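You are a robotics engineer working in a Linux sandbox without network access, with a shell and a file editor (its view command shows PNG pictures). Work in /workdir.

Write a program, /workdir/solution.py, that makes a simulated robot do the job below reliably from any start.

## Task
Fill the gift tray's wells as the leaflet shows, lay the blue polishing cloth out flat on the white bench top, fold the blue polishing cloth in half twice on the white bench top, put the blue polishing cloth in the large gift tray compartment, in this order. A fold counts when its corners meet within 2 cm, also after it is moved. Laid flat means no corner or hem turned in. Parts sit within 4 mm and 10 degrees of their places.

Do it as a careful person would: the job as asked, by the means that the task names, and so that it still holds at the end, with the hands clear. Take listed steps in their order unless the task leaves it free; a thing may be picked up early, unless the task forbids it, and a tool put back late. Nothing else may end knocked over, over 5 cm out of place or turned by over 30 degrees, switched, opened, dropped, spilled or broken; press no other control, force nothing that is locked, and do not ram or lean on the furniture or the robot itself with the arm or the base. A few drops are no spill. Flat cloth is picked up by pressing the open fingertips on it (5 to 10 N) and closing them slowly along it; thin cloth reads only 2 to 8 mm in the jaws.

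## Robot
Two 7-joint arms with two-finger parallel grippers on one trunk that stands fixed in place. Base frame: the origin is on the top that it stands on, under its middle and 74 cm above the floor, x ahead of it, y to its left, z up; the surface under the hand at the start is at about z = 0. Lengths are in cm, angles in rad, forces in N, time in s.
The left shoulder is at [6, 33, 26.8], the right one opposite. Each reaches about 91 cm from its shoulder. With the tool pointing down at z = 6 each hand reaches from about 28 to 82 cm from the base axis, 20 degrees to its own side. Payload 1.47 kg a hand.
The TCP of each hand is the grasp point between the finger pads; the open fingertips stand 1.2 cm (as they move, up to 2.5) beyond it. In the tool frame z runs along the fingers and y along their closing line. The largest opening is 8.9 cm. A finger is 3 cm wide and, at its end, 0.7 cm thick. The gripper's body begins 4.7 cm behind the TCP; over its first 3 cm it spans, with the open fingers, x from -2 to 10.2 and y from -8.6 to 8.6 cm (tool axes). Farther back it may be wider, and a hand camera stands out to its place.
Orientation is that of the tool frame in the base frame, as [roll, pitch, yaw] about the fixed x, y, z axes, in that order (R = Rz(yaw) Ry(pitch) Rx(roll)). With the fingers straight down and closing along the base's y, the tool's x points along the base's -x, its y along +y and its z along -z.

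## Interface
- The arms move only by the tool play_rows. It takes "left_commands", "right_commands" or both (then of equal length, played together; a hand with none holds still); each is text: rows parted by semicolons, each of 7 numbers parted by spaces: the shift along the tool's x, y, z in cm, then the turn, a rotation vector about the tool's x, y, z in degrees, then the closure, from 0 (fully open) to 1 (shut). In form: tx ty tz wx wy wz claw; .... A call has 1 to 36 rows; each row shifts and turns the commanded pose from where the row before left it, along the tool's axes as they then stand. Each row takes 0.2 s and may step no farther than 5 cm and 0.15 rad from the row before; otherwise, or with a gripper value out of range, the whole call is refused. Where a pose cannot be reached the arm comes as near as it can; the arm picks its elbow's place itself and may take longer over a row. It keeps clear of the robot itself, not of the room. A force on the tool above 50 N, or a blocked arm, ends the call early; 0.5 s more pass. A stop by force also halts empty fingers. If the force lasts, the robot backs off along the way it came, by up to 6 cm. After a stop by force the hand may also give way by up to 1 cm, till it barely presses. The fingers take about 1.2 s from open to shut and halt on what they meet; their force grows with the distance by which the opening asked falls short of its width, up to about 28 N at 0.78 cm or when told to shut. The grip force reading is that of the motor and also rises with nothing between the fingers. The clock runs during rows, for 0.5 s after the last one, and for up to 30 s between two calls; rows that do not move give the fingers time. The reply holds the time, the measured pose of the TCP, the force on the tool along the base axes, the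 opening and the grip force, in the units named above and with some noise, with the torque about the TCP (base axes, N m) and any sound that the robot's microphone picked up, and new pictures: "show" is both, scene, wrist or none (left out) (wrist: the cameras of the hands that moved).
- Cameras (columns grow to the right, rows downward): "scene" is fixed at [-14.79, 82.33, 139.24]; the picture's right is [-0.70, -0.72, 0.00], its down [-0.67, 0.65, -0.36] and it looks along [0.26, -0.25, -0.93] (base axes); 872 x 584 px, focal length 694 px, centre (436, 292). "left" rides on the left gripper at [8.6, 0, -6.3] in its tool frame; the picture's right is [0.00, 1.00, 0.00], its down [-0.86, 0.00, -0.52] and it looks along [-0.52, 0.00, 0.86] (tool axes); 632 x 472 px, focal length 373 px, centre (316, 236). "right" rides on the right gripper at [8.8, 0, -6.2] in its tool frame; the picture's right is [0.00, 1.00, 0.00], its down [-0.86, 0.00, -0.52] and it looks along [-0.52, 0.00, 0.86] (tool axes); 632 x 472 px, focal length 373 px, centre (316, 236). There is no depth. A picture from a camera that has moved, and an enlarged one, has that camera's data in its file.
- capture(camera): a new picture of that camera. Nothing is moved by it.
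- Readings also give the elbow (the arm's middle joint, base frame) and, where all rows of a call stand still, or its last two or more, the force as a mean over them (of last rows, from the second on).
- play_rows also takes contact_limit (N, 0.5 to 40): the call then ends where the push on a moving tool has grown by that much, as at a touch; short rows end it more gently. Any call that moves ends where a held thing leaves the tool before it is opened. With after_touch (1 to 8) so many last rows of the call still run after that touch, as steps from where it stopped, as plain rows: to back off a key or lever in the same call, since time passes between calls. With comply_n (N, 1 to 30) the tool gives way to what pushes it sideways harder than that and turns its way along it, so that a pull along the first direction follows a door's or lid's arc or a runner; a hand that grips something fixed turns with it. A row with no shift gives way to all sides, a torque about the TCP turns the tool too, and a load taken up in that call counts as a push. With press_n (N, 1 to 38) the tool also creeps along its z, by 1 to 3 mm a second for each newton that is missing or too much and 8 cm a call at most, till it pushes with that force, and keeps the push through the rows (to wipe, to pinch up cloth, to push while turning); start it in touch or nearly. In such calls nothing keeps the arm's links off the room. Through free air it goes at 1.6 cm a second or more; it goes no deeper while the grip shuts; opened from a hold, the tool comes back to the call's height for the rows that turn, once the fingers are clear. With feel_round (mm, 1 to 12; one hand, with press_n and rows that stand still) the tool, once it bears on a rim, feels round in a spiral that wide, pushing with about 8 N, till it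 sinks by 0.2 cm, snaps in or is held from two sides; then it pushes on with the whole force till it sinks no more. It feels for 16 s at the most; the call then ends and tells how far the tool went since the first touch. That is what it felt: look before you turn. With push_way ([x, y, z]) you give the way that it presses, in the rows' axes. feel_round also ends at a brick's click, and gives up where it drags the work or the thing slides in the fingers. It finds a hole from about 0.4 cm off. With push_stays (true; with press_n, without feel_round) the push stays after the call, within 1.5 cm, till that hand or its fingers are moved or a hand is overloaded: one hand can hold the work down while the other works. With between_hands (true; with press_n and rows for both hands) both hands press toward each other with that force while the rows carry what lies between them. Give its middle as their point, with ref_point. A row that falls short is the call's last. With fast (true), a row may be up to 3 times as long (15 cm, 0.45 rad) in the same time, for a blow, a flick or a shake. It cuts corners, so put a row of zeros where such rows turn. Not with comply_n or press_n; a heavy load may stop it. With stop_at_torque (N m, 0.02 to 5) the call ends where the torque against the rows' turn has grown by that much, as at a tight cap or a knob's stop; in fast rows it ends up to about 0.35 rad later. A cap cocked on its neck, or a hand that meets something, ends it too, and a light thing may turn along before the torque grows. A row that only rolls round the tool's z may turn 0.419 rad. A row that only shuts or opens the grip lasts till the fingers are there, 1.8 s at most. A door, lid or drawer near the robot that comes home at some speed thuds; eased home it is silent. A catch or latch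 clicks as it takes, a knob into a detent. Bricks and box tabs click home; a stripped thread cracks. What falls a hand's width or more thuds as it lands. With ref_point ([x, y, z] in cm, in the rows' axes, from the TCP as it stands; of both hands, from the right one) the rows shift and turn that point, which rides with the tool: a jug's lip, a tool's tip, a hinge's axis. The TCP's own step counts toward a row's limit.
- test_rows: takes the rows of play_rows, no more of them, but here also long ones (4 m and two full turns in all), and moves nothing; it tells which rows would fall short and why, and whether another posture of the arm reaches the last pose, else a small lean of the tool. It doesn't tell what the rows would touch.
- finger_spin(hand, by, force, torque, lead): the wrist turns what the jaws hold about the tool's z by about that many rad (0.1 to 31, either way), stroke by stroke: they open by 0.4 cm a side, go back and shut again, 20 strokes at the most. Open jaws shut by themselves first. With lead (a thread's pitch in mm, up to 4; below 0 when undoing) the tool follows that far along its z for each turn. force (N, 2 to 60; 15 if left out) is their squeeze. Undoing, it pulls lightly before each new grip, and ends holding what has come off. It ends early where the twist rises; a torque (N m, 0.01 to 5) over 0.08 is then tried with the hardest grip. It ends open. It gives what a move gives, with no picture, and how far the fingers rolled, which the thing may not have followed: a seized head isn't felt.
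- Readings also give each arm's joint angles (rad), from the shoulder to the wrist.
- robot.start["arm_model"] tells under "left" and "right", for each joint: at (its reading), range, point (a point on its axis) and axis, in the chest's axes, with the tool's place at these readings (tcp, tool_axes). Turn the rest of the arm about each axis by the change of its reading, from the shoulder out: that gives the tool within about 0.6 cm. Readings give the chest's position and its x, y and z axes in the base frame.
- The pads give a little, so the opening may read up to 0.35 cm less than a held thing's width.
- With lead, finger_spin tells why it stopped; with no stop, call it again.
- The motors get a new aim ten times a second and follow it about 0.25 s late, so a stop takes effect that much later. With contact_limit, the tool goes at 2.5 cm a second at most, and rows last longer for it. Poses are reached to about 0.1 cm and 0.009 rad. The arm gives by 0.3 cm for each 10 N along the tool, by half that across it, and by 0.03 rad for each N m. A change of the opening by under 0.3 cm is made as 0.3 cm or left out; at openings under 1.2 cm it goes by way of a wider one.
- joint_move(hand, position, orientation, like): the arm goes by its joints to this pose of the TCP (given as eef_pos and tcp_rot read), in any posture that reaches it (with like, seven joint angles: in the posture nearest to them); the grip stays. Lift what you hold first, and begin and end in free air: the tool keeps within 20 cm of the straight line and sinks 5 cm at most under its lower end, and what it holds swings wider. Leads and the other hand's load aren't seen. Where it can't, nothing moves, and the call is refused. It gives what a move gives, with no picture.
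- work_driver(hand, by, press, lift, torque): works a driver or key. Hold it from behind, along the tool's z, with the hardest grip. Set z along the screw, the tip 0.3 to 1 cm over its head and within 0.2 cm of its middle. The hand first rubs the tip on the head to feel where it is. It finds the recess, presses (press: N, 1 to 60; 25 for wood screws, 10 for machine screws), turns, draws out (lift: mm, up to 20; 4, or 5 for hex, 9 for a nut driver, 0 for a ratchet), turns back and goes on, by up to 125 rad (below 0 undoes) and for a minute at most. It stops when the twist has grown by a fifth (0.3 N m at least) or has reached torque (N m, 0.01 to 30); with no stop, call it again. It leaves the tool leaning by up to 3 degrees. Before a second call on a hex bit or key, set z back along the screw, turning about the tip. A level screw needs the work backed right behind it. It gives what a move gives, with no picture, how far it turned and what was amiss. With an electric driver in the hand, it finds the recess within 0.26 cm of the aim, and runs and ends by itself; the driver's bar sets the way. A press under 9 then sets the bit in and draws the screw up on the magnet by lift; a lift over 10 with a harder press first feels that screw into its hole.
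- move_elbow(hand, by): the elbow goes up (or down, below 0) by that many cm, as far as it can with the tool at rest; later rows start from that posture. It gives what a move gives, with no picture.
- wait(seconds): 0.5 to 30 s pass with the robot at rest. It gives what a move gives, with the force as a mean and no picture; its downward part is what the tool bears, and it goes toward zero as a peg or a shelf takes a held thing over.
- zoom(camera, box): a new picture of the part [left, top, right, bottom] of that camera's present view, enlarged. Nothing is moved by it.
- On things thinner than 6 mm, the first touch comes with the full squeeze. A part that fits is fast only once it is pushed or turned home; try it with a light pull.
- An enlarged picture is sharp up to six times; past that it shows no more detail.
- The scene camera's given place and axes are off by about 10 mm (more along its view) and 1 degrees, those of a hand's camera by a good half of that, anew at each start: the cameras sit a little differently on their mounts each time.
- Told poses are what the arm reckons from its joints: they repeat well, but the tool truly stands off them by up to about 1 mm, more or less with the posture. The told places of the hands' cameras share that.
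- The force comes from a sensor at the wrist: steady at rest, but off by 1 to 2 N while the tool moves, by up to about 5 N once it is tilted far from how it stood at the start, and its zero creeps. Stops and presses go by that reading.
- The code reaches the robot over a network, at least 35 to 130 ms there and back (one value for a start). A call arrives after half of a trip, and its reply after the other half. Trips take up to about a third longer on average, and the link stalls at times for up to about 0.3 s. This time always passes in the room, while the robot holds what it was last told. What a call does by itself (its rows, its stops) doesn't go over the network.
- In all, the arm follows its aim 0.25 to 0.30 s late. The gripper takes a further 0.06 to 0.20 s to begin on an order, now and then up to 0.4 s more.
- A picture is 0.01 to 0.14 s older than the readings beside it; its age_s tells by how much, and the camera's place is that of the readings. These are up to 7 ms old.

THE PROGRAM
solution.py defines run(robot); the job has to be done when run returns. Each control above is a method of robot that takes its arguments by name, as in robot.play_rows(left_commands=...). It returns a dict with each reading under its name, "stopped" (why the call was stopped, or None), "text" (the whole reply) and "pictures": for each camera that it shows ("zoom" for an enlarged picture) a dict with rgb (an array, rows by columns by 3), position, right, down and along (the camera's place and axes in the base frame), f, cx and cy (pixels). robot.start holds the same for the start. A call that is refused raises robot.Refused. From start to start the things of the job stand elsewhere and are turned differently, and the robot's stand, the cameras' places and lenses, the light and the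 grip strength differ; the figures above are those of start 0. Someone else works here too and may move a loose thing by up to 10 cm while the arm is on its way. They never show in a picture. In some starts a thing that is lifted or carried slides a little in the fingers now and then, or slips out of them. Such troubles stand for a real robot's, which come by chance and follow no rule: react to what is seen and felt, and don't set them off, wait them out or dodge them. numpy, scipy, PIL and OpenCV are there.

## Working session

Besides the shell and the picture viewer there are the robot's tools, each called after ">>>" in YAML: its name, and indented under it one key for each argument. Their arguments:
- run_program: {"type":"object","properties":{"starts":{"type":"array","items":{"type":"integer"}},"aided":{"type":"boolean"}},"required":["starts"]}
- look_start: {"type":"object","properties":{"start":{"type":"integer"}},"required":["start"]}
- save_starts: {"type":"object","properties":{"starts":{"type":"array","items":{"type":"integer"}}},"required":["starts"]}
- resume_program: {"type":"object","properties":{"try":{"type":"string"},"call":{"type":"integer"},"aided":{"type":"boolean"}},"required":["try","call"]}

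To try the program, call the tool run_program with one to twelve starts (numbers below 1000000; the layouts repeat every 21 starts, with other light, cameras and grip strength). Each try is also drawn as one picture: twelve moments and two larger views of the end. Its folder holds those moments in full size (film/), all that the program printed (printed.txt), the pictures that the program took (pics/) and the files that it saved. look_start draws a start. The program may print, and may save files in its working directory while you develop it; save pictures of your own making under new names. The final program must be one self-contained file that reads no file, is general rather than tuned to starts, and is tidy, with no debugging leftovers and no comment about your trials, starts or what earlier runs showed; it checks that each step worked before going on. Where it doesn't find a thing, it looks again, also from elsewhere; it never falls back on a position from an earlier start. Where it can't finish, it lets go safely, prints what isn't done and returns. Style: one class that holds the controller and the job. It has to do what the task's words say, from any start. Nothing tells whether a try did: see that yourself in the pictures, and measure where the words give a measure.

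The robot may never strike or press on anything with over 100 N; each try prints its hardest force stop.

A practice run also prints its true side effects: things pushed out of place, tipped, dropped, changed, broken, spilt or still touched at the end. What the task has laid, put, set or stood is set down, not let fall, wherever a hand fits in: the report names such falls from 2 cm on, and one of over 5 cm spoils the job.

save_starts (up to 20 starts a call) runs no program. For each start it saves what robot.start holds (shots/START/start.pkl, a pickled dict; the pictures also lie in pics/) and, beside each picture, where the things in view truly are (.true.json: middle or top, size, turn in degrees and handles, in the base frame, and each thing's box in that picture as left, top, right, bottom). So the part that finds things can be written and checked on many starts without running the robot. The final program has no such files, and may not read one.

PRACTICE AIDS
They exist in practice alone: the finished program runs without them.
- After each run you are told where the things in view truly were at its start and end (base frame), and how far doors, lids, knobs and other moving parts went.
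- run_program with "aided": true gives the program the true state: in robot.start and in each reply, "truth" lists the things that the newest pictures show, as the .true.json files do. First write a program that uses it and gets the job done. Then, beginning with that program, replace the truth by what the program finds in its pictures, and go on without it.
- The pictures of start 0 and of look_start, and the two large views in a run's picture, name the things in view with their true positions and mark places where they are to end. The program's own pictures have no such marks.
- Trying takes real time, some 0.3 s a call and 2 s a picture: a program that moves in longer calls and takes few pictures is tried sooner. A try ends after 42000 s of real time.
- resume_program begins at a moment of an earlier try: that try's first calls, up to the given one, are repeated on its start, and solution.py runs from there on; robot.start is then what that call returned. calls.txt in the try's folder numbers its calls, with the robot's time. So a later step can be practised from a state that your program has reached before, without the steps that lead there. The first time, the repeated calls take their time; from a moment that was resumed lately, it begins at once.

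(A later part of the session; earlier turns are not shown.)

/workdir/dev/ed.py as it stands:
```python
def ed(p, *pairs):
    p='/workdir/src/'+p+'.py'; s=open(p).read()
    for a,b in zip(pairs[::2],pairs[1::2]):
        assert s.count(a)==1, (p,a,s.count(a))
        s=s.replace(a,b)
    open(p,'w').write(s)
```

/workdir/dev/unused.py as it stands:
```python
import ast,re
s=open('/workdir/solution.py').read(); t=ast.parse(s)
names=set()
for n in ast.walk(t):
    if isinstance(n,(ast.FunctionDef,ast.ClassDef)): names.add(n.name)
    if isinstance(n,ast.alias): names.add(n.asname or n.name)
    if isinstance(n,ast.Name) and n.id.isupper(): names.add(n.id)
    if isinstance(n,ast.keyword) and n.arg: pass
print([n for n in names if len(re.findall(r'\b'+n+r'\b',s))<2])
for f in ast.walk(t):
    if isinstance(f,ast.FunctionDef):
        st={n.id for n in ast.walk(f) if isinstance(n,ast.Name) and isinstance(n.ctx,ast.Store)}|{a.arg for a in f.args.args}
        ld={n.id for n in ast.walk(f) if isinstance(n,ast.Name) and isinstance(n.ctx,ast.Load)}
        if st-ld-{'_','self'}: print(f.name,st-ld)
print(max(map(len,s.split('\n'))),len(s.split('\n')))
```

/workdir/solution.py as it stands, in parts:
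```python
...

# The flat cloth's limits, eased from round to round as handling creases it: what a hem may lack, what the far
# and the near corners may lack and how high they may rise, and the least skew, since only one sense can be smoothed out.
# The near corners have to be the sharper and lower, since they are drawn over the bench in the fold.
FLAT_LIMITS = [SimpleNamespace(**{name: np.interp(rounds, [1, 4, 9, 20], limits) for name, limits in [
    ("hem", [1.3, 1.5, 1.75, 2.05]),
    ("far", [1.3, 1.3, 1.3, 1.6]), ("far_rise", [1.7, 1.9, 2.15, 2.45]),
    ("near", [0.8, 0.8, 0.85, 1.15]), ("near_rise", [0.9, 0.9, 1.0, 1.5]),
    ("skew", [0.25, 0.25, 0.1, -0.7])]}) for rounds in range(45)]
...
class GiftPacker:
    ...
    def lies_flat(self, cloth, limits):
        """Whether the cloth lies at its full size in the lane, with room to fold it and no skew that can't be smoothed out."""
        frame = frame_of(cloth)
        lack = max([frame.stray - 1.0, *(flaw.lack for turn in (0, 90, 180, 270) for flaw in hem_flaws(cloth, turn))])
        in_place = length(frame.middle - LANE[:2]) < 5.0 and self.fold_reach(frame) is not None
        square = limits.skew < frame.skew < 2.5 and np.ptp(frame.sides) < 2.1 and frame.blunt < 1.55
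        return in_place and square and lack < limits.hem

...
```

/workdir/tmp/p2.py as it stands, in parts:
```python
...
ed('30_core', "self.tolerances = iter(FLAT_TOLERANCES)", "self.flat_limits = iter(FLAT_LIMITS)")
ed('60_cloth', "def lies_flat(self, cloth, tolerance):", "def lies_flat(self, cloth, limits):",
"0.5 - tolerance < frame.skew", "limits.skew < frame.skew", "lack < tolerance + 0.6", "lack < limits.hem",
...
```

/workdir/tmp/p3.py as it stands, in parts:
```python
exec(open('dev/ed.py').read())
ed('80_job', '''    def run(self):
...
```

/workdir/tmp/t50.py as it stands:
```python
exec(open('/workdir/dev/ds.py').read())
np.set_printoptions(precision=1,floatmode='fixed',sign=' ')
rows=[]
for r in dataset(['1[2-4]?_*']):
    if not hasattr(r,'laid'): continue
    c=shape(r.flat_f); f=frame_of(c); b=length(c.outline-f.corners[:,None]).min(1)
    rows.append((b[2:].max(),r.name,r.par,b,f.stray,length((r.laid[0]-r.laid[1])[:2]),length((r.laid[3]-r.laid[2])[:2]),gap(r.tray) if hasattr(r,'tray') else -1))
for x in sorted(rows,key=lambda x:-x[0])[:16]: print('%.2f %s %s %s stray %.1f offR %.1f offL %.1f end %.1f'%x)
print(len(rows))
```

```bash
cd /workdir && sed -i 's/rows.append((b\[2:\].max()/rows.append((b[:2].max()/' tmp/t50.py && python3 tmp/t50.py | head -12
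```

```text
1.55 147_124 shsh [ 1.5  0.4  1.0  0.5] stray 1.5 offR 1.2 offL 2.0 end 1.2
1.33 136_108 shsh [ 1.3  0.7  0.2  0.8] stray 1.3 offR 0.1 offL 1.0 end 1.5
1.31 147_135 shsh [ 0.5  1.3  0.7  0.6] stray 1.3 offR 1.1 offL 0.4 end 0.4
1.22 147_133 hshs [ 0.1  1.2  0.2  0.4] stray 1.2 offR 1.3 offL 0.4 end 2.2
1.20 149_147 shsh [ 0.4  1.2  0.6  0.4] stray 1.2 offR 0.5 offL 1.0 end 1.0
1.16 146_120 hshs [ 0.2  1.2  0.2  0.5] stray 1.2 offR 2.3 offL 0.7 end 2.1
1.14 136_107 shsh [ 1.1  0.5  0.3  0.2] stray 1.1 offR 0.1 offL 1.0 end 2.1
1.10 136_102 hshs [ 0.1  1.1  0.5  0.3] stray 1.1 offR 1.1 offL 1.2 end 1.7
1.09 149_143 shsh [ 1.1  0.6  0.4  0.2] stray 1.1 offR 0.9 offL 1.3 end 0.9
1.09 136_105 shsh [ 0.1  1.1  0.4  0.7] stray 1.1 offR 0.5 offL 0.5 end 0.9
1.07 147_131 hshs [ 0.1  1.1  0.5  0.0] stray 1.1 offR 0.5 offL 1.3 end 1.1
1.06 147_129 hshs [ 0.8  1.1  0.6  0.3] stray 1.1 offR 0.1 offL 0.8 end 1.5
```

```bash
cd /workdir && cat > tmp/p4.py <<'EOF'
exec(open('dev/ed.py').read())
ed('00_head', '''what a hem may lack, what the far
# and the near corners may lack and how high they may rise, and the least skew, since only one sense can be smoothed out.
''', '''what a hem may lack, how blunt the outline may be,
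# what the far and the near corners may lack and how high they may rise, and the least skew, since only one sense can be smoothed out.
''', '''    ("hem", [1.3, 1.5, 1.75, 2.05]),
''', '''    ("hem", [1.3, 1.5, 1.75, 2.05]), ("blunt", [1.2, 1.2, 1.25, 1.55]),
''')
ed('60_cloth', "frame.blunt < 1.55", "frame.blunt < limits.blunt")
EOF
python3 tmp/p4.py; cat src/[0-8]*.py > solution.py && python3 -c "import solution as s; print(s.FLAT_LIMITS[0])" && diff tmp/clean_151.py solution.py; python3 dev/unused.py; cp -r src src_152; cp solution.py tmp/clean_152.py; df -h /workdir | tail -1
```

```text
namespace(hem=np.float64(1.3), blunt=np.float64(1.2), far=np.float64(1.3), far_rise=np.float64(1.7), near=np.float64(0.8), near_rise=np.float64(0.9), skew=np.float64(0.25))
80,81c80,81
< # The flat cloth's limits, eased from round to round as handling creases it: what a hem may lack, what the far
< # and the near corners may lack and how high they may rise, and the least skew, since only one sense can be smoothed out.
---
> # The flat cloth's limits, eased from round to round as handling creases it: what a hem may lack, how blunt the outline may be,
> # what the far and the near corners may lack and how high they may rise, and the least skew, since only one sense can be smoothed out.
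84c84
<     ("hem", [1.3, 1.5, 1.75, 2.05]),
---
>     ("hem", [1.3, 1.5, 1.75, 2.05]), ("blunt", [1.2, 1.2, 1.25, 1.55]),
1449c1449
<         square = limits.skew < frame.skew < 2.5 and np.ptp(frame.sides) < 2.1 and frame.blunt < 1.55
---
>         square = limits.skew < frame.skew < 2.5 and np.ptp(frame.sides) < 2.1 and frame.blunt < limits.blunt
['__init__']
150 1676
/dev/vda        252G   17G   65G  21% /
```

>>> run_program:
  starts: [235,236,237,238,239,240,241,242,243,244,245,246]

```text
start 235: the program ran to its end; ended at 4999 s after 2198 calls; force stops 0; side effects: none; picture: runs/152_start235/film.png
truly, at the start (base frame, cm): gift tray middle [17.0, 79.8, 1.1], turned -86.0 degrees; napkin ring middle [31.5, 54.1, 1.4], turned -62.0 degrees; thimble middle [26.7, 22.9, 1.4], turned -83.0 degrees; napkin ring middle [27.5, 64.3, 1.4], turned -63.0 degrees; pill pot middle [44.6, 34.2, 1.6], turned -109.0 degrees; polish phial middle [37.8, 55.9, 2.6], turned -105.0 degrees; brooch mount middle [9.8, 95.5, 1.3], turned -82.0 degrees; blue polishing cloth middle [19.5, 44.7, 1.6], its own corners [[13.7, 49.4, 0.1], [9.6, 43.4, 1.0], [29.2, 41.0, 0.1], [22.7, 53.4, 0.1]], 26% lying open; white bench top top [29.6, 19.2, 0.0], turned -90.0 degrees; large gift tray compartment top [10.7, 79.3, 0.4], turned -86.0 degrees; yellow t-shirt middle [19.9, -7.1, 3.2], its own corners (two of the hem, then the upper outer ends) [[12.0, -7.5, 0.1], [19.2, -6.7, 0.1], [24.8, -16.9, 0.1], [14.4, 0.6, 0.1]], the middle of its top edge [28.3, -9.3, 0.5], 20% lying open
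truly, at the end (base frame, cm): gift tray middle [17.0, 79.7, 1.1], turned -86.0 degrees; napkin ring middle [24.1, 73.8, 1.9], turned -78.0 degrees; thimble middle [23.6, 80.2, 1.9], turned -38.0 degrees; napkin ring middle [23.2, 86.6, 1.9], turned -78.0 degrees; pill pot middle [29.2, 86.9, 2.1], turned -154.0 degrees; polish phial middle [29.7, 80.6, 3.1], turned -105.0 degrees; brooch mount middle [30.1, 74.3, 1.8], turned -87.0 degrees; blue polishing cloth middle [11.2, 79.2, 0.8], its own corners [[3.6, 85.2, 1.2], [5.5, 84.1, 0.8], [3.8, 84.7, 1.2], [4.0, 85.4, 1.0]], 26% lying open; white bench top top [29.6, 19.2, 0.0], turned -90.0 degrees; large gift tray compartment top [10.8, 79.3, 0.4], turned -86.0 degrees; yellow t-shirt middle [19.9, -7.1, 3.2], its own corners (two of the hem, then the upper outer ends) [[12.0, -7.5, 0.1], [19.2, -6.7, 0.1], [24.8, -16.9, 0.1], [14.4, 0.6, 0.1]], the middle of its top edge [28.3, -9.3, 0.5], 20% lying open; leaflet middle [52.6, 62.2, 13.3], turned -88.0 degrees

start 236: the program ran to its end; ended at 995 s after 468 calls; force stops 0; side effects: none; picture: runs/152_start236/film.png
truly, at the start (base frame, cm): gift tray middle [13.6, 73.7, 1.1], turned -96.0 degrees; napkin ring middle [33.0, 42.6, 1.4], turned -74.0 degrees; thimble middle [39.7, 36.6, 1.4], turned -113.0 degrees; napkin ring middle [36.8, 64.6, 1.4], turned -93.0 degrees; pill pot middle [42.6, 31.7, 1.6], turned -91.0 degrees; brooch mount middle [20.8, 93.0, 1.3], turned -80.0 degrees; blue polishing cloth middle [19.5, 44.7, 1.6], its own corners [[13.7, 49.4, 0.1], [9.6, 43.4, 1.0], [29.2, 41.0, 0.1], [22.7, 53.4, 0.1]], 26% lying open; white bench top top [29.6, 19.2, 0.0], turned -90.0 degrees; large gift tray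 compartment top [7.4, 74.4, 0.4], turned -96.0 degrees; yellow t-shirt middle [19.9, -7.1, 3.2], its own corners (two of the hem, then the upper outer ends) [[12.0, -7.5, 0.1], [19.2, -6.7, 0.1], [24.8, -16.9, 0.1], [14.4, 0.6, 0.1]], the middle of its top edge [28.3, -9.3, 0.5], 20% lying open
truly, at the end (base frame, cm): gift tray middle [13.6, 73.7, 1.1], turned -96.0 degrees; napkin ring middle [20.8, 79.4, 1.9], turned -73.0 degrees; thimble middle [20.1, 73.0, 1.9], turned -127.0 degrees; napkin ring middle [19.5, 66.6, 1.9], turned -122.0 degrees; pill pot middle [26.9, 78.8, 2.1], turned 135.0 degrees; polish phial middle [26.3, 72.3, 3.1], turned -119.0 degrees; brooch mount middle [25.5, 66.0, 1.8], turned -97.0 degrees; blue polishing cloth middle [7.7, 74.3, 0.8], its own corners [[0.8, 81.0, 0.8], [0.8, 81.3, 0.6], [1.9, 81.1, 0.9], [1.6, 81.4, 0.8]], 27% lying open; white bench top top [29.6, 19.2, 0.0], turned -90.0 degrees; large gift tray compartment top [7.4, 74.4, 0.4], turned -96.0 degrees; yellow t-shirt middle [19.9, -7.1, 3.2], its own corners (two of the hem, then the upper outer ends) [[12.0, -7.5, 0.1], [19.2, -6.7, 0.1], [24.8, -16.9, 0.1], [14.4, 0.6, 0.1]], the middle of its top edge [28.3, -9.3, 0.5], 20% lying open; leaflet middle [50.5, 73.5, 13.3], turned -90.0 degrees

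start 237: the program ran to its end; ended at 1962 s after 947 calls; force stops 0; side effects: none; picture: runs/152_start237/film.png
truly, at the start (base frame, cm): gift tray middle [14.4, 67.2, 1.1], turned -78.0 degrees; napkin ring middle [37.0, 52.8, 1.4], turned -93.0 degrees; thimble middle [31.0, 26.9, 1.4], turned -69.0 degrees; napkin ring middle [36.8, 63.3, 1.4], turned -87.0 degrees; pill pot middle [43.8, 41.3, 1.6], turned -58.0 degrees; polish phial middle [31.4, 50.9, 2.6], turned -102.0 degrees; brooch mount middle [2.7, 91.4, 1.3], turned -72.0 degrees; blue polishing cloth middle [19.5, 44.7, 1.6], its own corners [[13.7, 49.4, 0.1], [9.6, 43.4, 1.0], [29.2, 41.0, 0.1], [22.7, 53.4, 0.1]], 26% lying open; white bench top top [29.6, 19.2, 0.0], turned -90.0 degrees; large gift tray compartment top [8.3, 65.9, 0.4], turned -78.0 degrees; yellow t-shirt middle [19.9, -7.1, 3.2], its own corners (two of the hem, then the upper outer ends) [[12.0, -7.5, 0.1], [19.2, -6.7, 0.1], [24.8, -16.9, 0.1], [14.4, 0.6, 0.1]], the middle of its top edge [28.3, -9.3, 0.5], 20% lying open
truly, at the end (base frame, cm): gift tray middle [14.5, 67.2, 1.1], turned -78.0 degrees; napkin ring middle [22.3, 62.3, 1.9], turned -99.0 degrees; thimble middle [20.9, 68.5, 1.9], turned -70.0 degrees; napkin ring middle [19.6, 74.7, 1.9], turned -99.0 degrees; pill pot middle [25.5, 76.1, 2.1], turned -122.0 degrees; polish phial middle [26.9, 69.9, 3.1], turned -103.0 degrees; brooch mount middle [28.3, 63.6, 1.8], turned -78.0 degrees; blue polishing cloth middle [9.3, 65.8, 1.2], its own corners [[2.4, 71.9, 0.6], [2.2, 70.8, 1.4], [1.1, 70.7, 1.4], [1.1, 70.6, 2.3]], 24% lying open; white bench top top [29.6, 19.2, 0.0], turned -90.0 degrees; large gift tray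 compartment top [8.3, 65.9, 0.4], turned -78.0 degrees; yellow t-shirt middle [19.9, -7.1, 3.2], its own corners (two of the hem, then the upper outer ends) [[12.0, -7.5, 0.1], [19.2, -6.7, 0.1], [24.8, -16.9, 0.1], [14.4, 0.6, 0.1]], the middle of its top edge [28.3, -9.3, 0.5], 20% lying open; leaflet middle [51.3, 68.9, 13.3], turned -90.0 degrees

start 238: the program ran to its end; ended at 6565 s after 2801 calls; force stops 0; side effects: none; picture: runs/152_start238/film.png
truly, at the start (base frame, cm): gift tray middle [20.7, 79.8, 1.1], turned -89.0 degrees; napkin ring middle [35.0, 50.8, 1.4], turned -63.0 degrees; thimble middle [33.5, 27.1, 1.4], turned -67.0 degrees; napkin ring middle [31.0, 58.5, 1.4], turned -74.0 degrees; pill pot middle [44.1, 35.2, 1.6], turned -70.0 degrees; polish phial middle [38.5, 60.0, 2.6], turned -85.0 degrees; brooch mount middle [5.2, 96.3, 1.3], turned -58.0 degrees; blue polishing cloth middle [19.5, 44.7, 1.6], its own corners [[13.6, 49.4, 0.1], [9.6, 43.4, 1.0], [29.2, 41.0, 0.1], [22.7, 53.4, 0.1]], 26% lying open; white bench top top [29.6, 19.2, 0.0], turned -90.0 degrees; large gift tray compartment top [14.4, 79.7, 0.4], turned -89.0 degrees; yellow t-shirt middle [19.9, -7.1, 3.2], its own corners (two of the hem, then the upper outer ends) [[12.0, -7.5, 0.1], [19.2, -6.7, 0.1], [24.8, -16.9, 0.1], [14.4, 0.6, 0.1]], the middle of its top edge [28.3, -9.3, 0.5], 20% lying open
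truly, at the end (base frame, cm): gift tray middle [20.7, 79.7, 1.1], turned -89.0 degrees; napkin ring middle [27.1, 86.3, 1.9], turned -78.0 degrees; thimble middle [27.3, 79.8, 1.9], turned -69.0 degrees; napkin ring middle [27.4, 73.5, 1.9], turned -89.0 degrees; pill pot middle [33.2, 86.5, 2.1], turned -161.0 degrees; polish phial middle [33.4, 80.1, 3.1], turned -85.0 degrees; brooch mount middle [33.6, 73.5, 1.8], turned -89.0 degrees; blue polishing cloth middle [14.7, 80.5, 1.0], its own corners [[8.1, 73.1, 0.9], [9.4, 73.6, 1.9], [8.3, 74.3, 0.6], [8.1, 73.1, 0.6]], 26% lying open; white bench top top [29.6, 19.2, 0.0], turned -90.0 degrees; large gift tray compartment top [14.4, 79.6, 0.4], turned -89.0 degrees; yellow t-shirt middle [19.9, -7.1, 3.2], its own corners (two of the hem, then the upper outer ends) [[12.0, -7.5, 0.1], [19.2, -6.7, 0.1], [24.8, -16.9, 0.1], [14.4, 0.6, 0.1]], the middle of its top edge [28.3, -9.3, 0.5], 20% lying open; leaflet middle [53.0, 68.6, 13.3], turned -89.0 degrees

start 239: the program ran to its end; ended at 7160 s after 2985 calls; force stops 0; side effects: none; picture: runs/152_start239/film.png
truly, at the start (base frame, cm): gift tray middle [14.2, 80.4, 1.1], turned -94.0 degrees; napkin ring middle [25.6, 55.0, 1.4], turned -91.0 degrees; thimble middle [38.7, 29.5, 1.4], turned -56.0 degrees; napkin ring middle [37.0, 64.5, 1.4], turned -52.0 degrees; pill pot middle [31.5, 32.2, 1.6], turned -99.0 degrees; polish phial middle [35.2, 48.3, 2.6], turned -126.0 degrees; brooch mount middle [14.2, 96.0, 1.3], turned -99.0 degrees; blue polishing cloth middle [19.5, 44.7, 1.6], its own corners [[13.7, 49.4, 0.1], [9.6, 43.4, 1.0], [29.2, 41.0, 0.1], [22.7, 53.4, 0.1]], 26% lying open; white bench top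 top [29.6, 19.2, 0.0], turned -90.0 degrees; large gift tray compartment top [8.0, 80.9, 0.4], turned -94.0 degrees; yellow t-shirt middle [19.9, -7.1, 3.2], its own corners (two of the hem, then the upper outer ends) [[12.0, -7.5, 0.1], [19.2, -6.7, 0.1], [24.8, -16.9, 0.1], [14.4, 0.6, 0.1]], the middle of its top edge [28.3, -9.3, 0.5], 20% lying open
truly, at the end (base frame, cm): gift tray middle [14.3, 80.3, 1.1], turned -95.0 degrees; napkin ring middle [21.4, 86.2, 1.9], turned -106.0 degrees; thimble middle [20.8, 79.7, 1.9], turned -71.0 degrees; napkin ring middle [20.3, 73.4, 1.9], turned -67.0 degrees; pill pot middle [27.5, 85.8, 2.1], turned 127.0 degrees; polish phial middle [27.0, 79.3, 3.1], turned -126.0 degrees; brooch mount middle [26.4, 72.9, 1.8], turned 176.0 degrees; blue polishing cloth middle [8.3, 80.8, 1.0], its own corners [[1.5, 74.7, 1.7], [1.1, 74.6, 0.7], [1.2, 74.9, 0.7], [2.7, 76.2, 0.7]], 26% lying open; white bench top top [29.6, 19.2, 0.0], turned -90.0 degrees; large gift tray compartment top [8.0, 80.8, 0.4], turned -95.0 degrees; yellow t-shirt middle [19.9, -7.1, 3.2], its own corners (two of the hem, then the upper outer ends) [[12.0, -7.5, 0.1], [19.2, -6.7, 0.1], [24.8, -16.9, 0.1], [14.4, 0.6, 0.1]], the middle of its top edge [28.3, -9.3, 0.5], 20% lying open; leaflet middle [51.9, 72.7, 13.3], turned -87.0 degrees

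start 240: the program ran to its end; ended at 793 s after 390 calls; force stops 0; side effects: none; picture: runs/152_start240/film.png
truly, at the start (base frame, cm): gift tray middle [15.0, 74.0, 1.1], turned -75.0 degrees; napkin ring middle [31.2, 50.0, 1.4], turned -95.0 degrees; thimble middle [34.2, 33.5, 1.4], turned -115.0 degrees; napkin ring middle [37.9, 64.7, 1.4], turned -90.0 degrees; pill pot middle [38.3, 43.2, 1.6], turned -102.0 degrees; polish phial middle [49.6, 45.0, 2.6], turned -76.0 degrees; brooch mount middle [24.7, 98.0, 1.3], turned -74.0 degrees; blue polishing cloth middle [19.5, 44.7, 1.6], its own corners [[13.7, 49.4, 0.1], [9.6, 43.4, 1.0], [29.2, 41.0, 0.1], [22.7, 53.4, 0.1]], 26% lying open; white bench top top [29.6, 19.2, 0.0], turned -90.0 degrees; large gift tray compartment top [9.0, 72.4, 0.4], turned -75.0 degrees; yellow t-shirt middle [19.9, -7.1, 3.2], its own corners (two of the hem, then the upper outer ends) [[12.0, -7.5, 0.1], [19.2, -6.7, 0.1], [24.8, -16.9, 0.1], [14.4, 0.6, 0.1]], the middle of its top edge [28.3, -9.3, 0.5], 20% lying open
truly, at the end (base frame, cm): gift tray middle [15.0, 73.9, 1.1], turned -75.0 degrees; napkin ring middle [23.1, 69.5, 1.9], turned -96.0 degrees; thimble middle [21.4, 75.5, 1.9], turned -114.0 degrees; napkin ring middle [19.7, 81.8, 1.9], turned -105.0 degrees; pill pot middle [25.7, 83.4, 2.1], turned 169.0 degrees; polish phial middle [27.3, 77.3, 3.1], turned -46.0 degrees; brooch mount middle [28.9, 71.0, 1.8], turned -75.0 degrees; blue polishing cloth middle [9.5, 72.0, 0.8], its own corners [[1.0, 76.3, 0.7], [1.1, 75.9, 0.6], [0.6, 76.6, 1.3], [0.8, 76.5, 0.8]], 26% lying open; large gift tray compartment top [9.0, 72.3, 0.4], turned -75.0 degrees; yellow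 t-shirt middle [19.9, -7.1, 3.2], its own corners (two of the hem, then the upper outer ends) [[12.0, -7.5, 0.1], [19.2, -6.7, 0.1], [24.8, -16.9, 0.1], [14.4, 0.6, 0.1]], the middle of its top edge [28.3, -9.3, 0.5], 20% lying open; leaflet middle [52.5, 71.4, 13.3], turned -87.0 degrees

start 241: the program ran to its end; ended at 808 s after 402 calls; force stops 0; side effects: none; picture: runs/152_start241/film.png
truly, at the start (base frame, cm): gift tray middle [24.9, 80.3, 1.1], turned -89.0 degrees; napkin ring middle [33.2, 41.3, 1.4], turned -97.0 degrees; thimble middle [40.9, 29.3, 1.4], turned -88.0 degrees; napkin ring middle [31.5, 56.0, 1.4], turned -83.0 degrees; pill pot middle [44.9, 37.1, 1.6], turned -89.0 degrees; polish phial middle [38.7, 61.0, 2.6], turned -83.0 degrees; brooch mount middle [12.9, 96.8, 1.3], turned -71.0 degrees; blue polishing cloth middle [19.5, 44.7, 1.6], its own corners [[13.7, 49.4, 0.1], [9.6, 43.4, 1.0], [29.2, 41.0, 0.1], [22.7, 53.4, 0.1]], 26% lying open; white bench top top [29.6, 19.2, 0.0], turned -90.0 degrees; large gift tray compartment top [18.7, 80.2, 0.4], turned -89.0 degrees; yellow t-shirt middle [19.9, -7.1, 3.2], its own corners (two of the hem, then the upper outer ends) [[12.0, -7.5, 0.1], [19.2, -6.7, 0.1], [24.8, -16.9, 0.1], [14.4, 0.6, 0.1]], the middle of its top edge [28.3, -9.3, 0.5], 20% lying open
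truly, at the end (base frame, cm): gift tray middle [24.9, 80.2, 1.1], turned -89.0 degrees; napkin ring middle [31.4, 86.6, 1.9], turned -113.0 degrees; thimble middle [31.5, 80.2, 1.9], turned -103.0 degrees; napkin ring middle [31.6, 73.9, 1.9], turned -98.0 degrees; pill pot middle [37.6, 86.7, 2.1], turned -164.0 degrees; polish phial middle [37.6, 80.3, 3.1], turned -53.0 degrees; brooch mount middle [37.8, 73.9, 1.8], turned -89.0 degrees; blue polishing cloth middle [19.0, 80.8, 0.8], its own corners [[13.2, 72.9, 0.6], [13.0, 73.1, 0.6], [12.4, 73.9, 1.3], [12.6, 73.8, 1.2]], 26% lying open; large gift tray compartment top [18.7, 80.1, 0.4], turned -89.0 degrees; yellow t-shirt middle [19.9, -7.1, 3.2], its own corners (two of the hem, then the upper outer ends) [[12.0, -7.5, 0.1], [19.2, -6.7, 0.1], [24.8, -16.9, 0.1], [14.4, 0.6, 0.1]], the middle of its top edge [28.3, -9.3, 0.5], 20% lying open; leaflet middle [53.1, 67.6, 13.3], turned -89.0 degrees

start 242: the program ran to its end; ended at 963 s after 475 calls; force stops 0; side effects: none; picture: runs/152_start242/film.png
truly, at the start (base frame, cm): gift tray middle [15.0, 78.2, 1.1], turned -91.0 degrees; napkin ring middle [26.8, 54.3, 1.4], turned -104.0 degrees; thimble middle [33.0, 47.3, 1.4], turned -53.0 degrees; napkin ring middle [35.7, 69.5, 1.4], turned -110.0 degrees; pill pot middle [29.1, 33.1, 1.6], turned -98.0 degrees; polish phial middle [34.8, 62.6, 2.6], turned -94.0 degrees; brooch mount middle [25.1, 95.2, 1.3], turned -101.0 degrees; blue polishing cloth middle [19.5, 44.7, 1.6], its own corners [[13.6, 49.4, 0.1], [9.6, 43.4, 1.0], [29.2, 41.0, 0.1], [22.7, 53.4, 0.1]], 26% lying open; white bench top top [29.6, 19.2, 0.0], turned -90.0 degrees; large gift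 tray compartment top [8.7, 78.4, 0.4], turned -91.0 degrees; yellow t-shirt middle [19.9, -7.1, 3.2], its own corners (two of the hem, then the upper outer ends) [[12.0, -7.5, 0.1], [19.2, -6.7, 0.1], [24.8, -16.9, 0.1], [14.4, 0.6, 0.1]], the middle of its top edge [28.3, -9.3, 0.5], 20% lying open
truly, at the end (base frame, cm): gift tray middle [15.0, 78.2, 1.1], turned -91.0 degrees; napkin ring middle [21.9, 84.5, 1.9], turned -138.0 degrees; thimble middle [21.6, 77.9, 1.9], turned -68.0 degrees; napkin ring middle [21.5, 71.7, 1.9], turned -110.0 degrees; pill pot middle [27.8, 84.4, 2.1], turned -98.0 degrees; polish phial middle [27.8, 77.9, 3.1], turned -93.0 degrees; brooch mount middle [27.6, 71.5, 1.8], turned -91.0 degrees; blue polishing cloth middle [9.2, 78.6, 0.9], its own corners [[2.7, 71.4, 1.3], [2.6, 71.8, 0.6], [2.2, 72.4, 1.4], [1.8, 72.5, 1.2]], 26% lying open; large gift tray compartment top [8.8, 78.3, 0.4], turned -91.0 degrees; yellow t-shirt middle [19.9, -7.1, 3.2], its own corners (two of the hem, then the upper outer ends) [[12.0, -7.5, 0.1], [19.2, -6.7, 0.1], [24.8, -16.9, 0.1], [14.4, 0.6, 0.1]], the middle of its top edge [28.3, -9.3, 0.5], 20% lying open; leaflet middle [52.1, 68.8, 13.3], turned -87.0 degrees

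start 243: the program ran to its end; ended at 820 s after 425 calls; force stops 0; side effects: none; picture: runs/152_start243/film.png
truly, at the start (base frame, cm): gift tray middle [14.8, 70.1, 1.1], turned -89.0 degrees; napkin ring middle [46.3, 39.4, 1.4], turned -96.0 degrees; thimble middle [34.2, 31.3, 1.4], turned -99.0 degrees; napkin ring middle [29.3, 53.7, 1.4], turned -64.0 degrees; pill pot middle [37.3, 43.7, 1.6], turned -57.0 degrees; polish phial middle [38.7, 61.4, 2.6], turned -96.0 degrees; brooch mount middle [22.2, 87.4, 1.3], turned -58.0 degrees; blue polishing cloth middle [19.5, 44.7, 1.6], its own corners [[13.7, 49.4, 0.1], [9.6, 43.4, 1.0], [29.2, 41.0, 0.1], [22.7, 53.4, 0.1]], 26% lying open; white bench top top [29.6, 19.2, 0.0], turned -90.0 degrees; large gift tray compartment top [8.6, 70.0, 0.4], turned -89.0 degrees; yellow t-shirt middle [19.9, -7.1, 3.2], its own corners (two of the hem, then the upper outer ends) [[12.0, -7.5, 0.1], [19.2, -6.7, 0.1], [24.8, -16.9, 0.1], [14.4, 0.6, 0.1]], the middle of its top edge [28.3, -9.3, 0.5], 20% lying open
truly, at the end (base frame, cm): gift tray middle [14.8, 70.1, 1.1], turned -89.0 degrees; napkin ring middle [21.5, 63.7, 1.9], turned -45.0 degrees; thimble middle [21.4, 70.1, 1.9], turned -98.0 degrees; napkin ring middle [21.4, 76.6, 1.9], turned -78.0 degrees; pill pot middle [27.4, 76.7, 2.1], turned 125.0 degrees; polish phial middle [27.6, 70.2, 3.1], turned -96.0 degrees; brooch mount middle [27.5, 63.8, 1.8], turned -90.0 degrees; blue polishing cloth middle [8.8, 69.8, 0.9], its own corners [[2.6, 77.6, 0.6], [3.3, 77.3, 0.6], [1.6, 76.3, 0.7], [2.3, 76.9, 0.8]], 26% lying open; white bench top top [29.6, 19.2, 0.0], turned -90.0 degrees; large gift tray compartment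 top [8.6, 70.0, 0.4], turned -89.0 degrees; yellow t-shirt middle [19.9, -7.1, 3.2], its own corners (two of the hem, then the upper outer ends) [[12.0, -7.5, 0.1], [19.2, -6.7, 0.1], [24.8, -16.9, 0.1], [14.4, 0.6, 0.1]], the middle of its top edge [28.3, -9.3, 0.5], 20% lying open; leaflet middle [52.6, 72.5, 13.3], turned -91.0 degrees

start 244: the program ran to its end; ended at 961 s after 565 calls; force stops 0; side effects: none; picture: runs/152_start244/film.png
truly, at the start (base frame, cm): gift tray middle [22.8, 80.4, 1.1], turned -95.0 degrees; napkin ring middle [29.4, 58.1, 1.4], turned -91.0 degrees; thimble middle [32.0, 25.1, 1.4], turned -76.0 degrees; napkin ring middle [34.8, 64.9, 1.4], turned -70.0 degrees; pill pot middle [42.9, 38.7, 1.6], turned -109.0 degrees; polish phial middle [43.1, 45.4, 2.6], turned -81.0 degrees; brooch mount middle [11.8, 95.6, 1.3], turned -85.0 degrees; blue polishing cloth middle [19.5, 44.7, 1.6], its own corners [[13.7, 49.4, 0.1], [9.6, 43.4, 1.0], [29.2, 41.0, 0.1], [22.7, 53.4, 0.1]], 26% lying open; white bench top top [29.6, 19.2, 0.0], turned -90.0 degrees; large gift tray compartment top [16.6, 80.9, 0.4], turned -95.0 degrees; yellow t-shirt middle [19.9, -7.1, 3.2], its own corners (two of the hem, then the upper outer ends) [[12.0, -7.5, 0.1], [19.2, -6.7, 0.1], [24.8, -16.9, 0.1], [14.4, 0.6, 0.1]], the middle of its top edge [28.3, -9.3, 0.5], 20% lying open
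truly, at the end (base frame, cm): gift tray middle [22.8, 80.4, 1.1], turned -95.0 degrees; napkin ring middle [29.4, 58.1, 1.4], turned -91.0 degrees; thimble middle [32.0, 25.1, 1.4], turned -76.0 degrees; napkin ring middle [34.8, 64.9, 1.4], turned -70.0 degrees; pill pot middle [16.2, 81.0, 2.1], turned 154.0 degrees; polish phial middle [35.5, 79.4, 3.1], turned -81.0 degrees; brooch mount middle [35.0, 73.1, 1.8], turned -94.0 degrees; blue polishing cloth middle [19.5, 44.7, 1.6], its own corners [[13.7, 49.4, 0.1], [9.6, 43.4, 1.0], [29.2, 41.0, 0.1], [22.7, 53.4, 0.1]], 26% lying open; large gift tray compartment top [16.6, 80.9, 0.4], turned -95.0 degrees; yellow t-shirt middle [19.9, -7.1, 3.2], its own corners (two of the hem, then the upper outer ends) [[12.0, -7.5, 0.1], [19.2, -6.7, 0.1], [24.8, -16.9, 0.1], [14.4, 0.6, 0.1]], the middle of its top edge [28.3, -9.3, 0.5], 20% lying open; leaflet middle [52.2, 73.4, 13.3], turned -92.0 degrees
Stopped, because the pot couldn't be seated. Not done: filling the wells; laying the cloth out flat; folding it twice; putting it in the large compartment.

start 245: the program ran to its end; ended at 2009 s after 922 calls; force stops 0; side effects: none; picture: runs/152_start245/film.png
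truly, at the start (base frame, cm): gift tray middle [14.9, 71.1, 1.1], turned -92.0 degrees; napkin ring middle [36.1, 49.4, 1.4], turned -109.0 degrees; thimble middle [30.4, 24.3, 1.4], turned -89.0 degrees; napkin ring middle [36.3, 67.4, 1.4], turned -83.0 degrees; pill pot middle [30.3, 31.7, 1.6], turned -124.0 degrees; polish phial middle [35.7, 58.0, 2.6], turned -80.0 degrees; brooch mount middle [3.9, 86.7, 1.3], turned -104.0 degrees; blue polishing cloth middle [19.5, 44.7, 1.6], its own corners [[13.6, 49.4, 0.1], [9.6, 43.4, 1.0], [29.2, 41.0, 0.1], [22.7, 53.4, 0.1]], 26% lying open; white bench top top [29.6, 19.2, 0.0], turned -90.0 degrees; large gift tray compartment top [8.7, 71.3, 0.4], turned -92.0 degrees; yellow t-shirt middle [19.9, -7.1, 3.2], its own corners (two of the hem, then the upper outer ends) [[12.0, -7.5, 0.1], [19.2, -6.7, 0.1], [24.8, -16.9, 0.1], [14.4, 0.6, 0.1]], the middle of its top edge [28.3, -9.3, 0.5], 20% lying open; leaflet middle [51.5, 63.0, 13.3], turned -90.0 degrees
truly, at the end (base frame, cm): gift tray middle [15.0, 71.1, 1.1], turned -92.0 degrees; napkin ring middle [21.4, 64.6, 1.9], turned -124.0 degrees; thimble middle [21.6, 70.9, 1.9], turned -105.0 degrees; napkin ring middle [21.7, 77.3, 1.9], turned -144.0 degrees; pill pot middle [28.0, 77.1, 2.1], turned 12.0 degrees; polish phial middle [27.7, 70.7, 3.1], turned -80.0 degrees; brooch mount middle [27.5, 64.4, 1.8], turned -92.0 degrees; blue polishing cloth middle [9.2, 70.7, 1.0], its own corners [[2.7, 78.2, 1.3], [2.8, 78.2, 1.1], [3.8, 78.2, 0.7], [2.8, 76.4, 1.5]], 26% lying open; white bench top top [29.6, 19.2, 0.0], turned -90.0 degrees; large gift tray compartment top [8.7, 71.3, 0.4], turned -92.0 degrees; yellow t-shirt middle [19.9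, -7.1, 3.2], its own corners (two of the hem, then the upper outer ends) [[12.0, -7.5, 0.1], [19.2, -6.7, 0.1], [24.8, -16.9, 0.1], [14.4, 0.6, 0.1]], the middle of its top edge [28.3, -9.3, 0.5], 20% lying open; leaflet middle [51.5, 63.0, 13.3], turned -90.0 degrees

start 246: the program ran to its end; ended at 1219 s after 580 calls; force stops 0; side effects: none; picture: runs/152_start246/film.png
truly, at the start (base frame, cm): gift tray middle [16.4, 70.4, 1.1], turned -87.0 degrees; thimble middle [36.1, 44.8, 1.4], turned -70.0 degrees; napkin ring middle [38.1, 69.9, 1.4], turned -86.0 degrees; pill pot middle [26.1, 32.1, 1.6], turned -68.0 degrees; polish phial middle [37.9, 59.2, 2.6], turned -89.0 degrees; brooch mount middle [9.2, 94.3, 1.3], turned -89.0 degrees; blue polishing cloth middle [19.5, 44.7, 1.6], its own corners [[13.7, 49.4, 0.1], [9.6, 43.4, 1.0], [29.2, 41.0, 0.1], [22.7, 53.4, 0.1]], 26% lying open; white bench top top [29.6, 19.2, 0.0], turned -90.0 degrees; large gift tray compartment top [10.1, 70.1, 0.4], turned -87.0 degrees; yellow t-shirt middle [19.9, -7.1, 3.2], its own corners (two of the hem, then the upper outer ends) [[12.0, -7.5, 0.1], [19.2, -6.7, 0.1], [24.8, -16.9, 0.1], [14.4, 0.6, 0.1]], the middle of its top edge [28.3, -9.3, 0.5], 20% lying open
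truly, at the end (base frame, cm): gift tray middle [16.4, 70.4, 1.1], turned -87.0 degrees; napkin ring middle [22.7, 77.1, 1.9], turned -79.0 degrees; thimble middle [22.9, 70.7, 1.9], turned -71.0 degrees; napkin ring middle [23.3, 64.3, 1.9], turned -114.0 degrees; pill pot middle [28.7, 77.5, 2.1], turned -155.0 degrees; polish phial middle [29.1, 71.1, 3.1], turned -89.0 degrees; brooch mount middle [29.4, 64.6, 1.8], turned -87.0 degrees; blue polishing cloth middle [10.7, 69.8, 0.9], its own corners [[3.8, 76.3, 0.6], [3.0, 75.9, 1.2], [3.1, 75.3, 2.1], [4.4, 76.3, 0.6]], 26% lying open; white bench top top [29.6, 19.2, 0.0], turned -90.0 degrees; large gift tray compartment top [10.2, 70.1, 0.4], turned -87.0 degrees; yellow t-shirt middle [19.9, -7.1, 3.2], its own corners (two of the hem, then the upper outer ends) [[12.0, -7.5, 0.1], [19.2, -6.7, 0.1], [24.8, -16.9, 0.1], [14.4, 0.6, 0.1]], the middle of its top edge [28.3, -9.3, 0.5], 20% lying open; leaflet middle [52.1, 72.1, 13.3], turned -88.0 degrees
```

```bash
cd /workdir; ls; ls runs | tail -15; wc -l src/*; diff tmp/clean_151.py tmp/clean_152.py; nproc
```

```text
__pycache__
dev
l.sh
mk.sh
montage.py
n.sh
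pics
runs
s.sh
shots
solution.py
src
src_077
src_078
src_091
src_094
src_096
src_100
src_101
src_105
src_117
src_125
src_136
src_144
src_146
src_147
src_149
src_150
src_151
src_152
start0
tab.py
tmp
v.sh
w.sh
151_start232
151_start233
151_start234
152_start235
152_start236
152_start237
152_start238
152_start239
152_start240
152_start241
152_start242
152_start243
152_start244
152_start245
152_start246
   87 src/00_head.py
  126 src/10_geom.py
  306 src/20_vis.py
  210 src/30_core.py
  100 src/40_look.py
  290 src/50_parts.py
  361 src/60_cloth.py
  144 src/70_fold.py
   51 src/80_job.py
 1675 total
80,81c80,81
< # The flat cloth's limits, eased from round to round as handling creases it: what a hem may lack, what the far
< # and the near corners may lack and how high they may rise, and the least skew, since only one sense can be smoothed out.
---
> # The flat cloth's limits, eased from round to round as handling creases it: what a hem may lack, how blunt the outline may be,
> # what the far and the near corners may lack and how high they may rise, and the least skew, since only one sense can be smoothed out.
84c84
<     ("hem", [1.3, 1.5, 1.75, 2.05]),
---
>     ("hem", [1.3, 1.5, 1.75, 2.05]), ("blunt", [1.2, 1.2, 1.25, 1.55]),
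1449c1449
<         square = limits.skew < frame.skew < 2.5 and np.ptp(frame.sides) < 2.1 and frame.blunt < 1.55
---
>         square = limits.skew < frame.skew < 2.5 and np.ptp(frame.sides) < 2.1 and frame.blunt < limits.blunt
2
```

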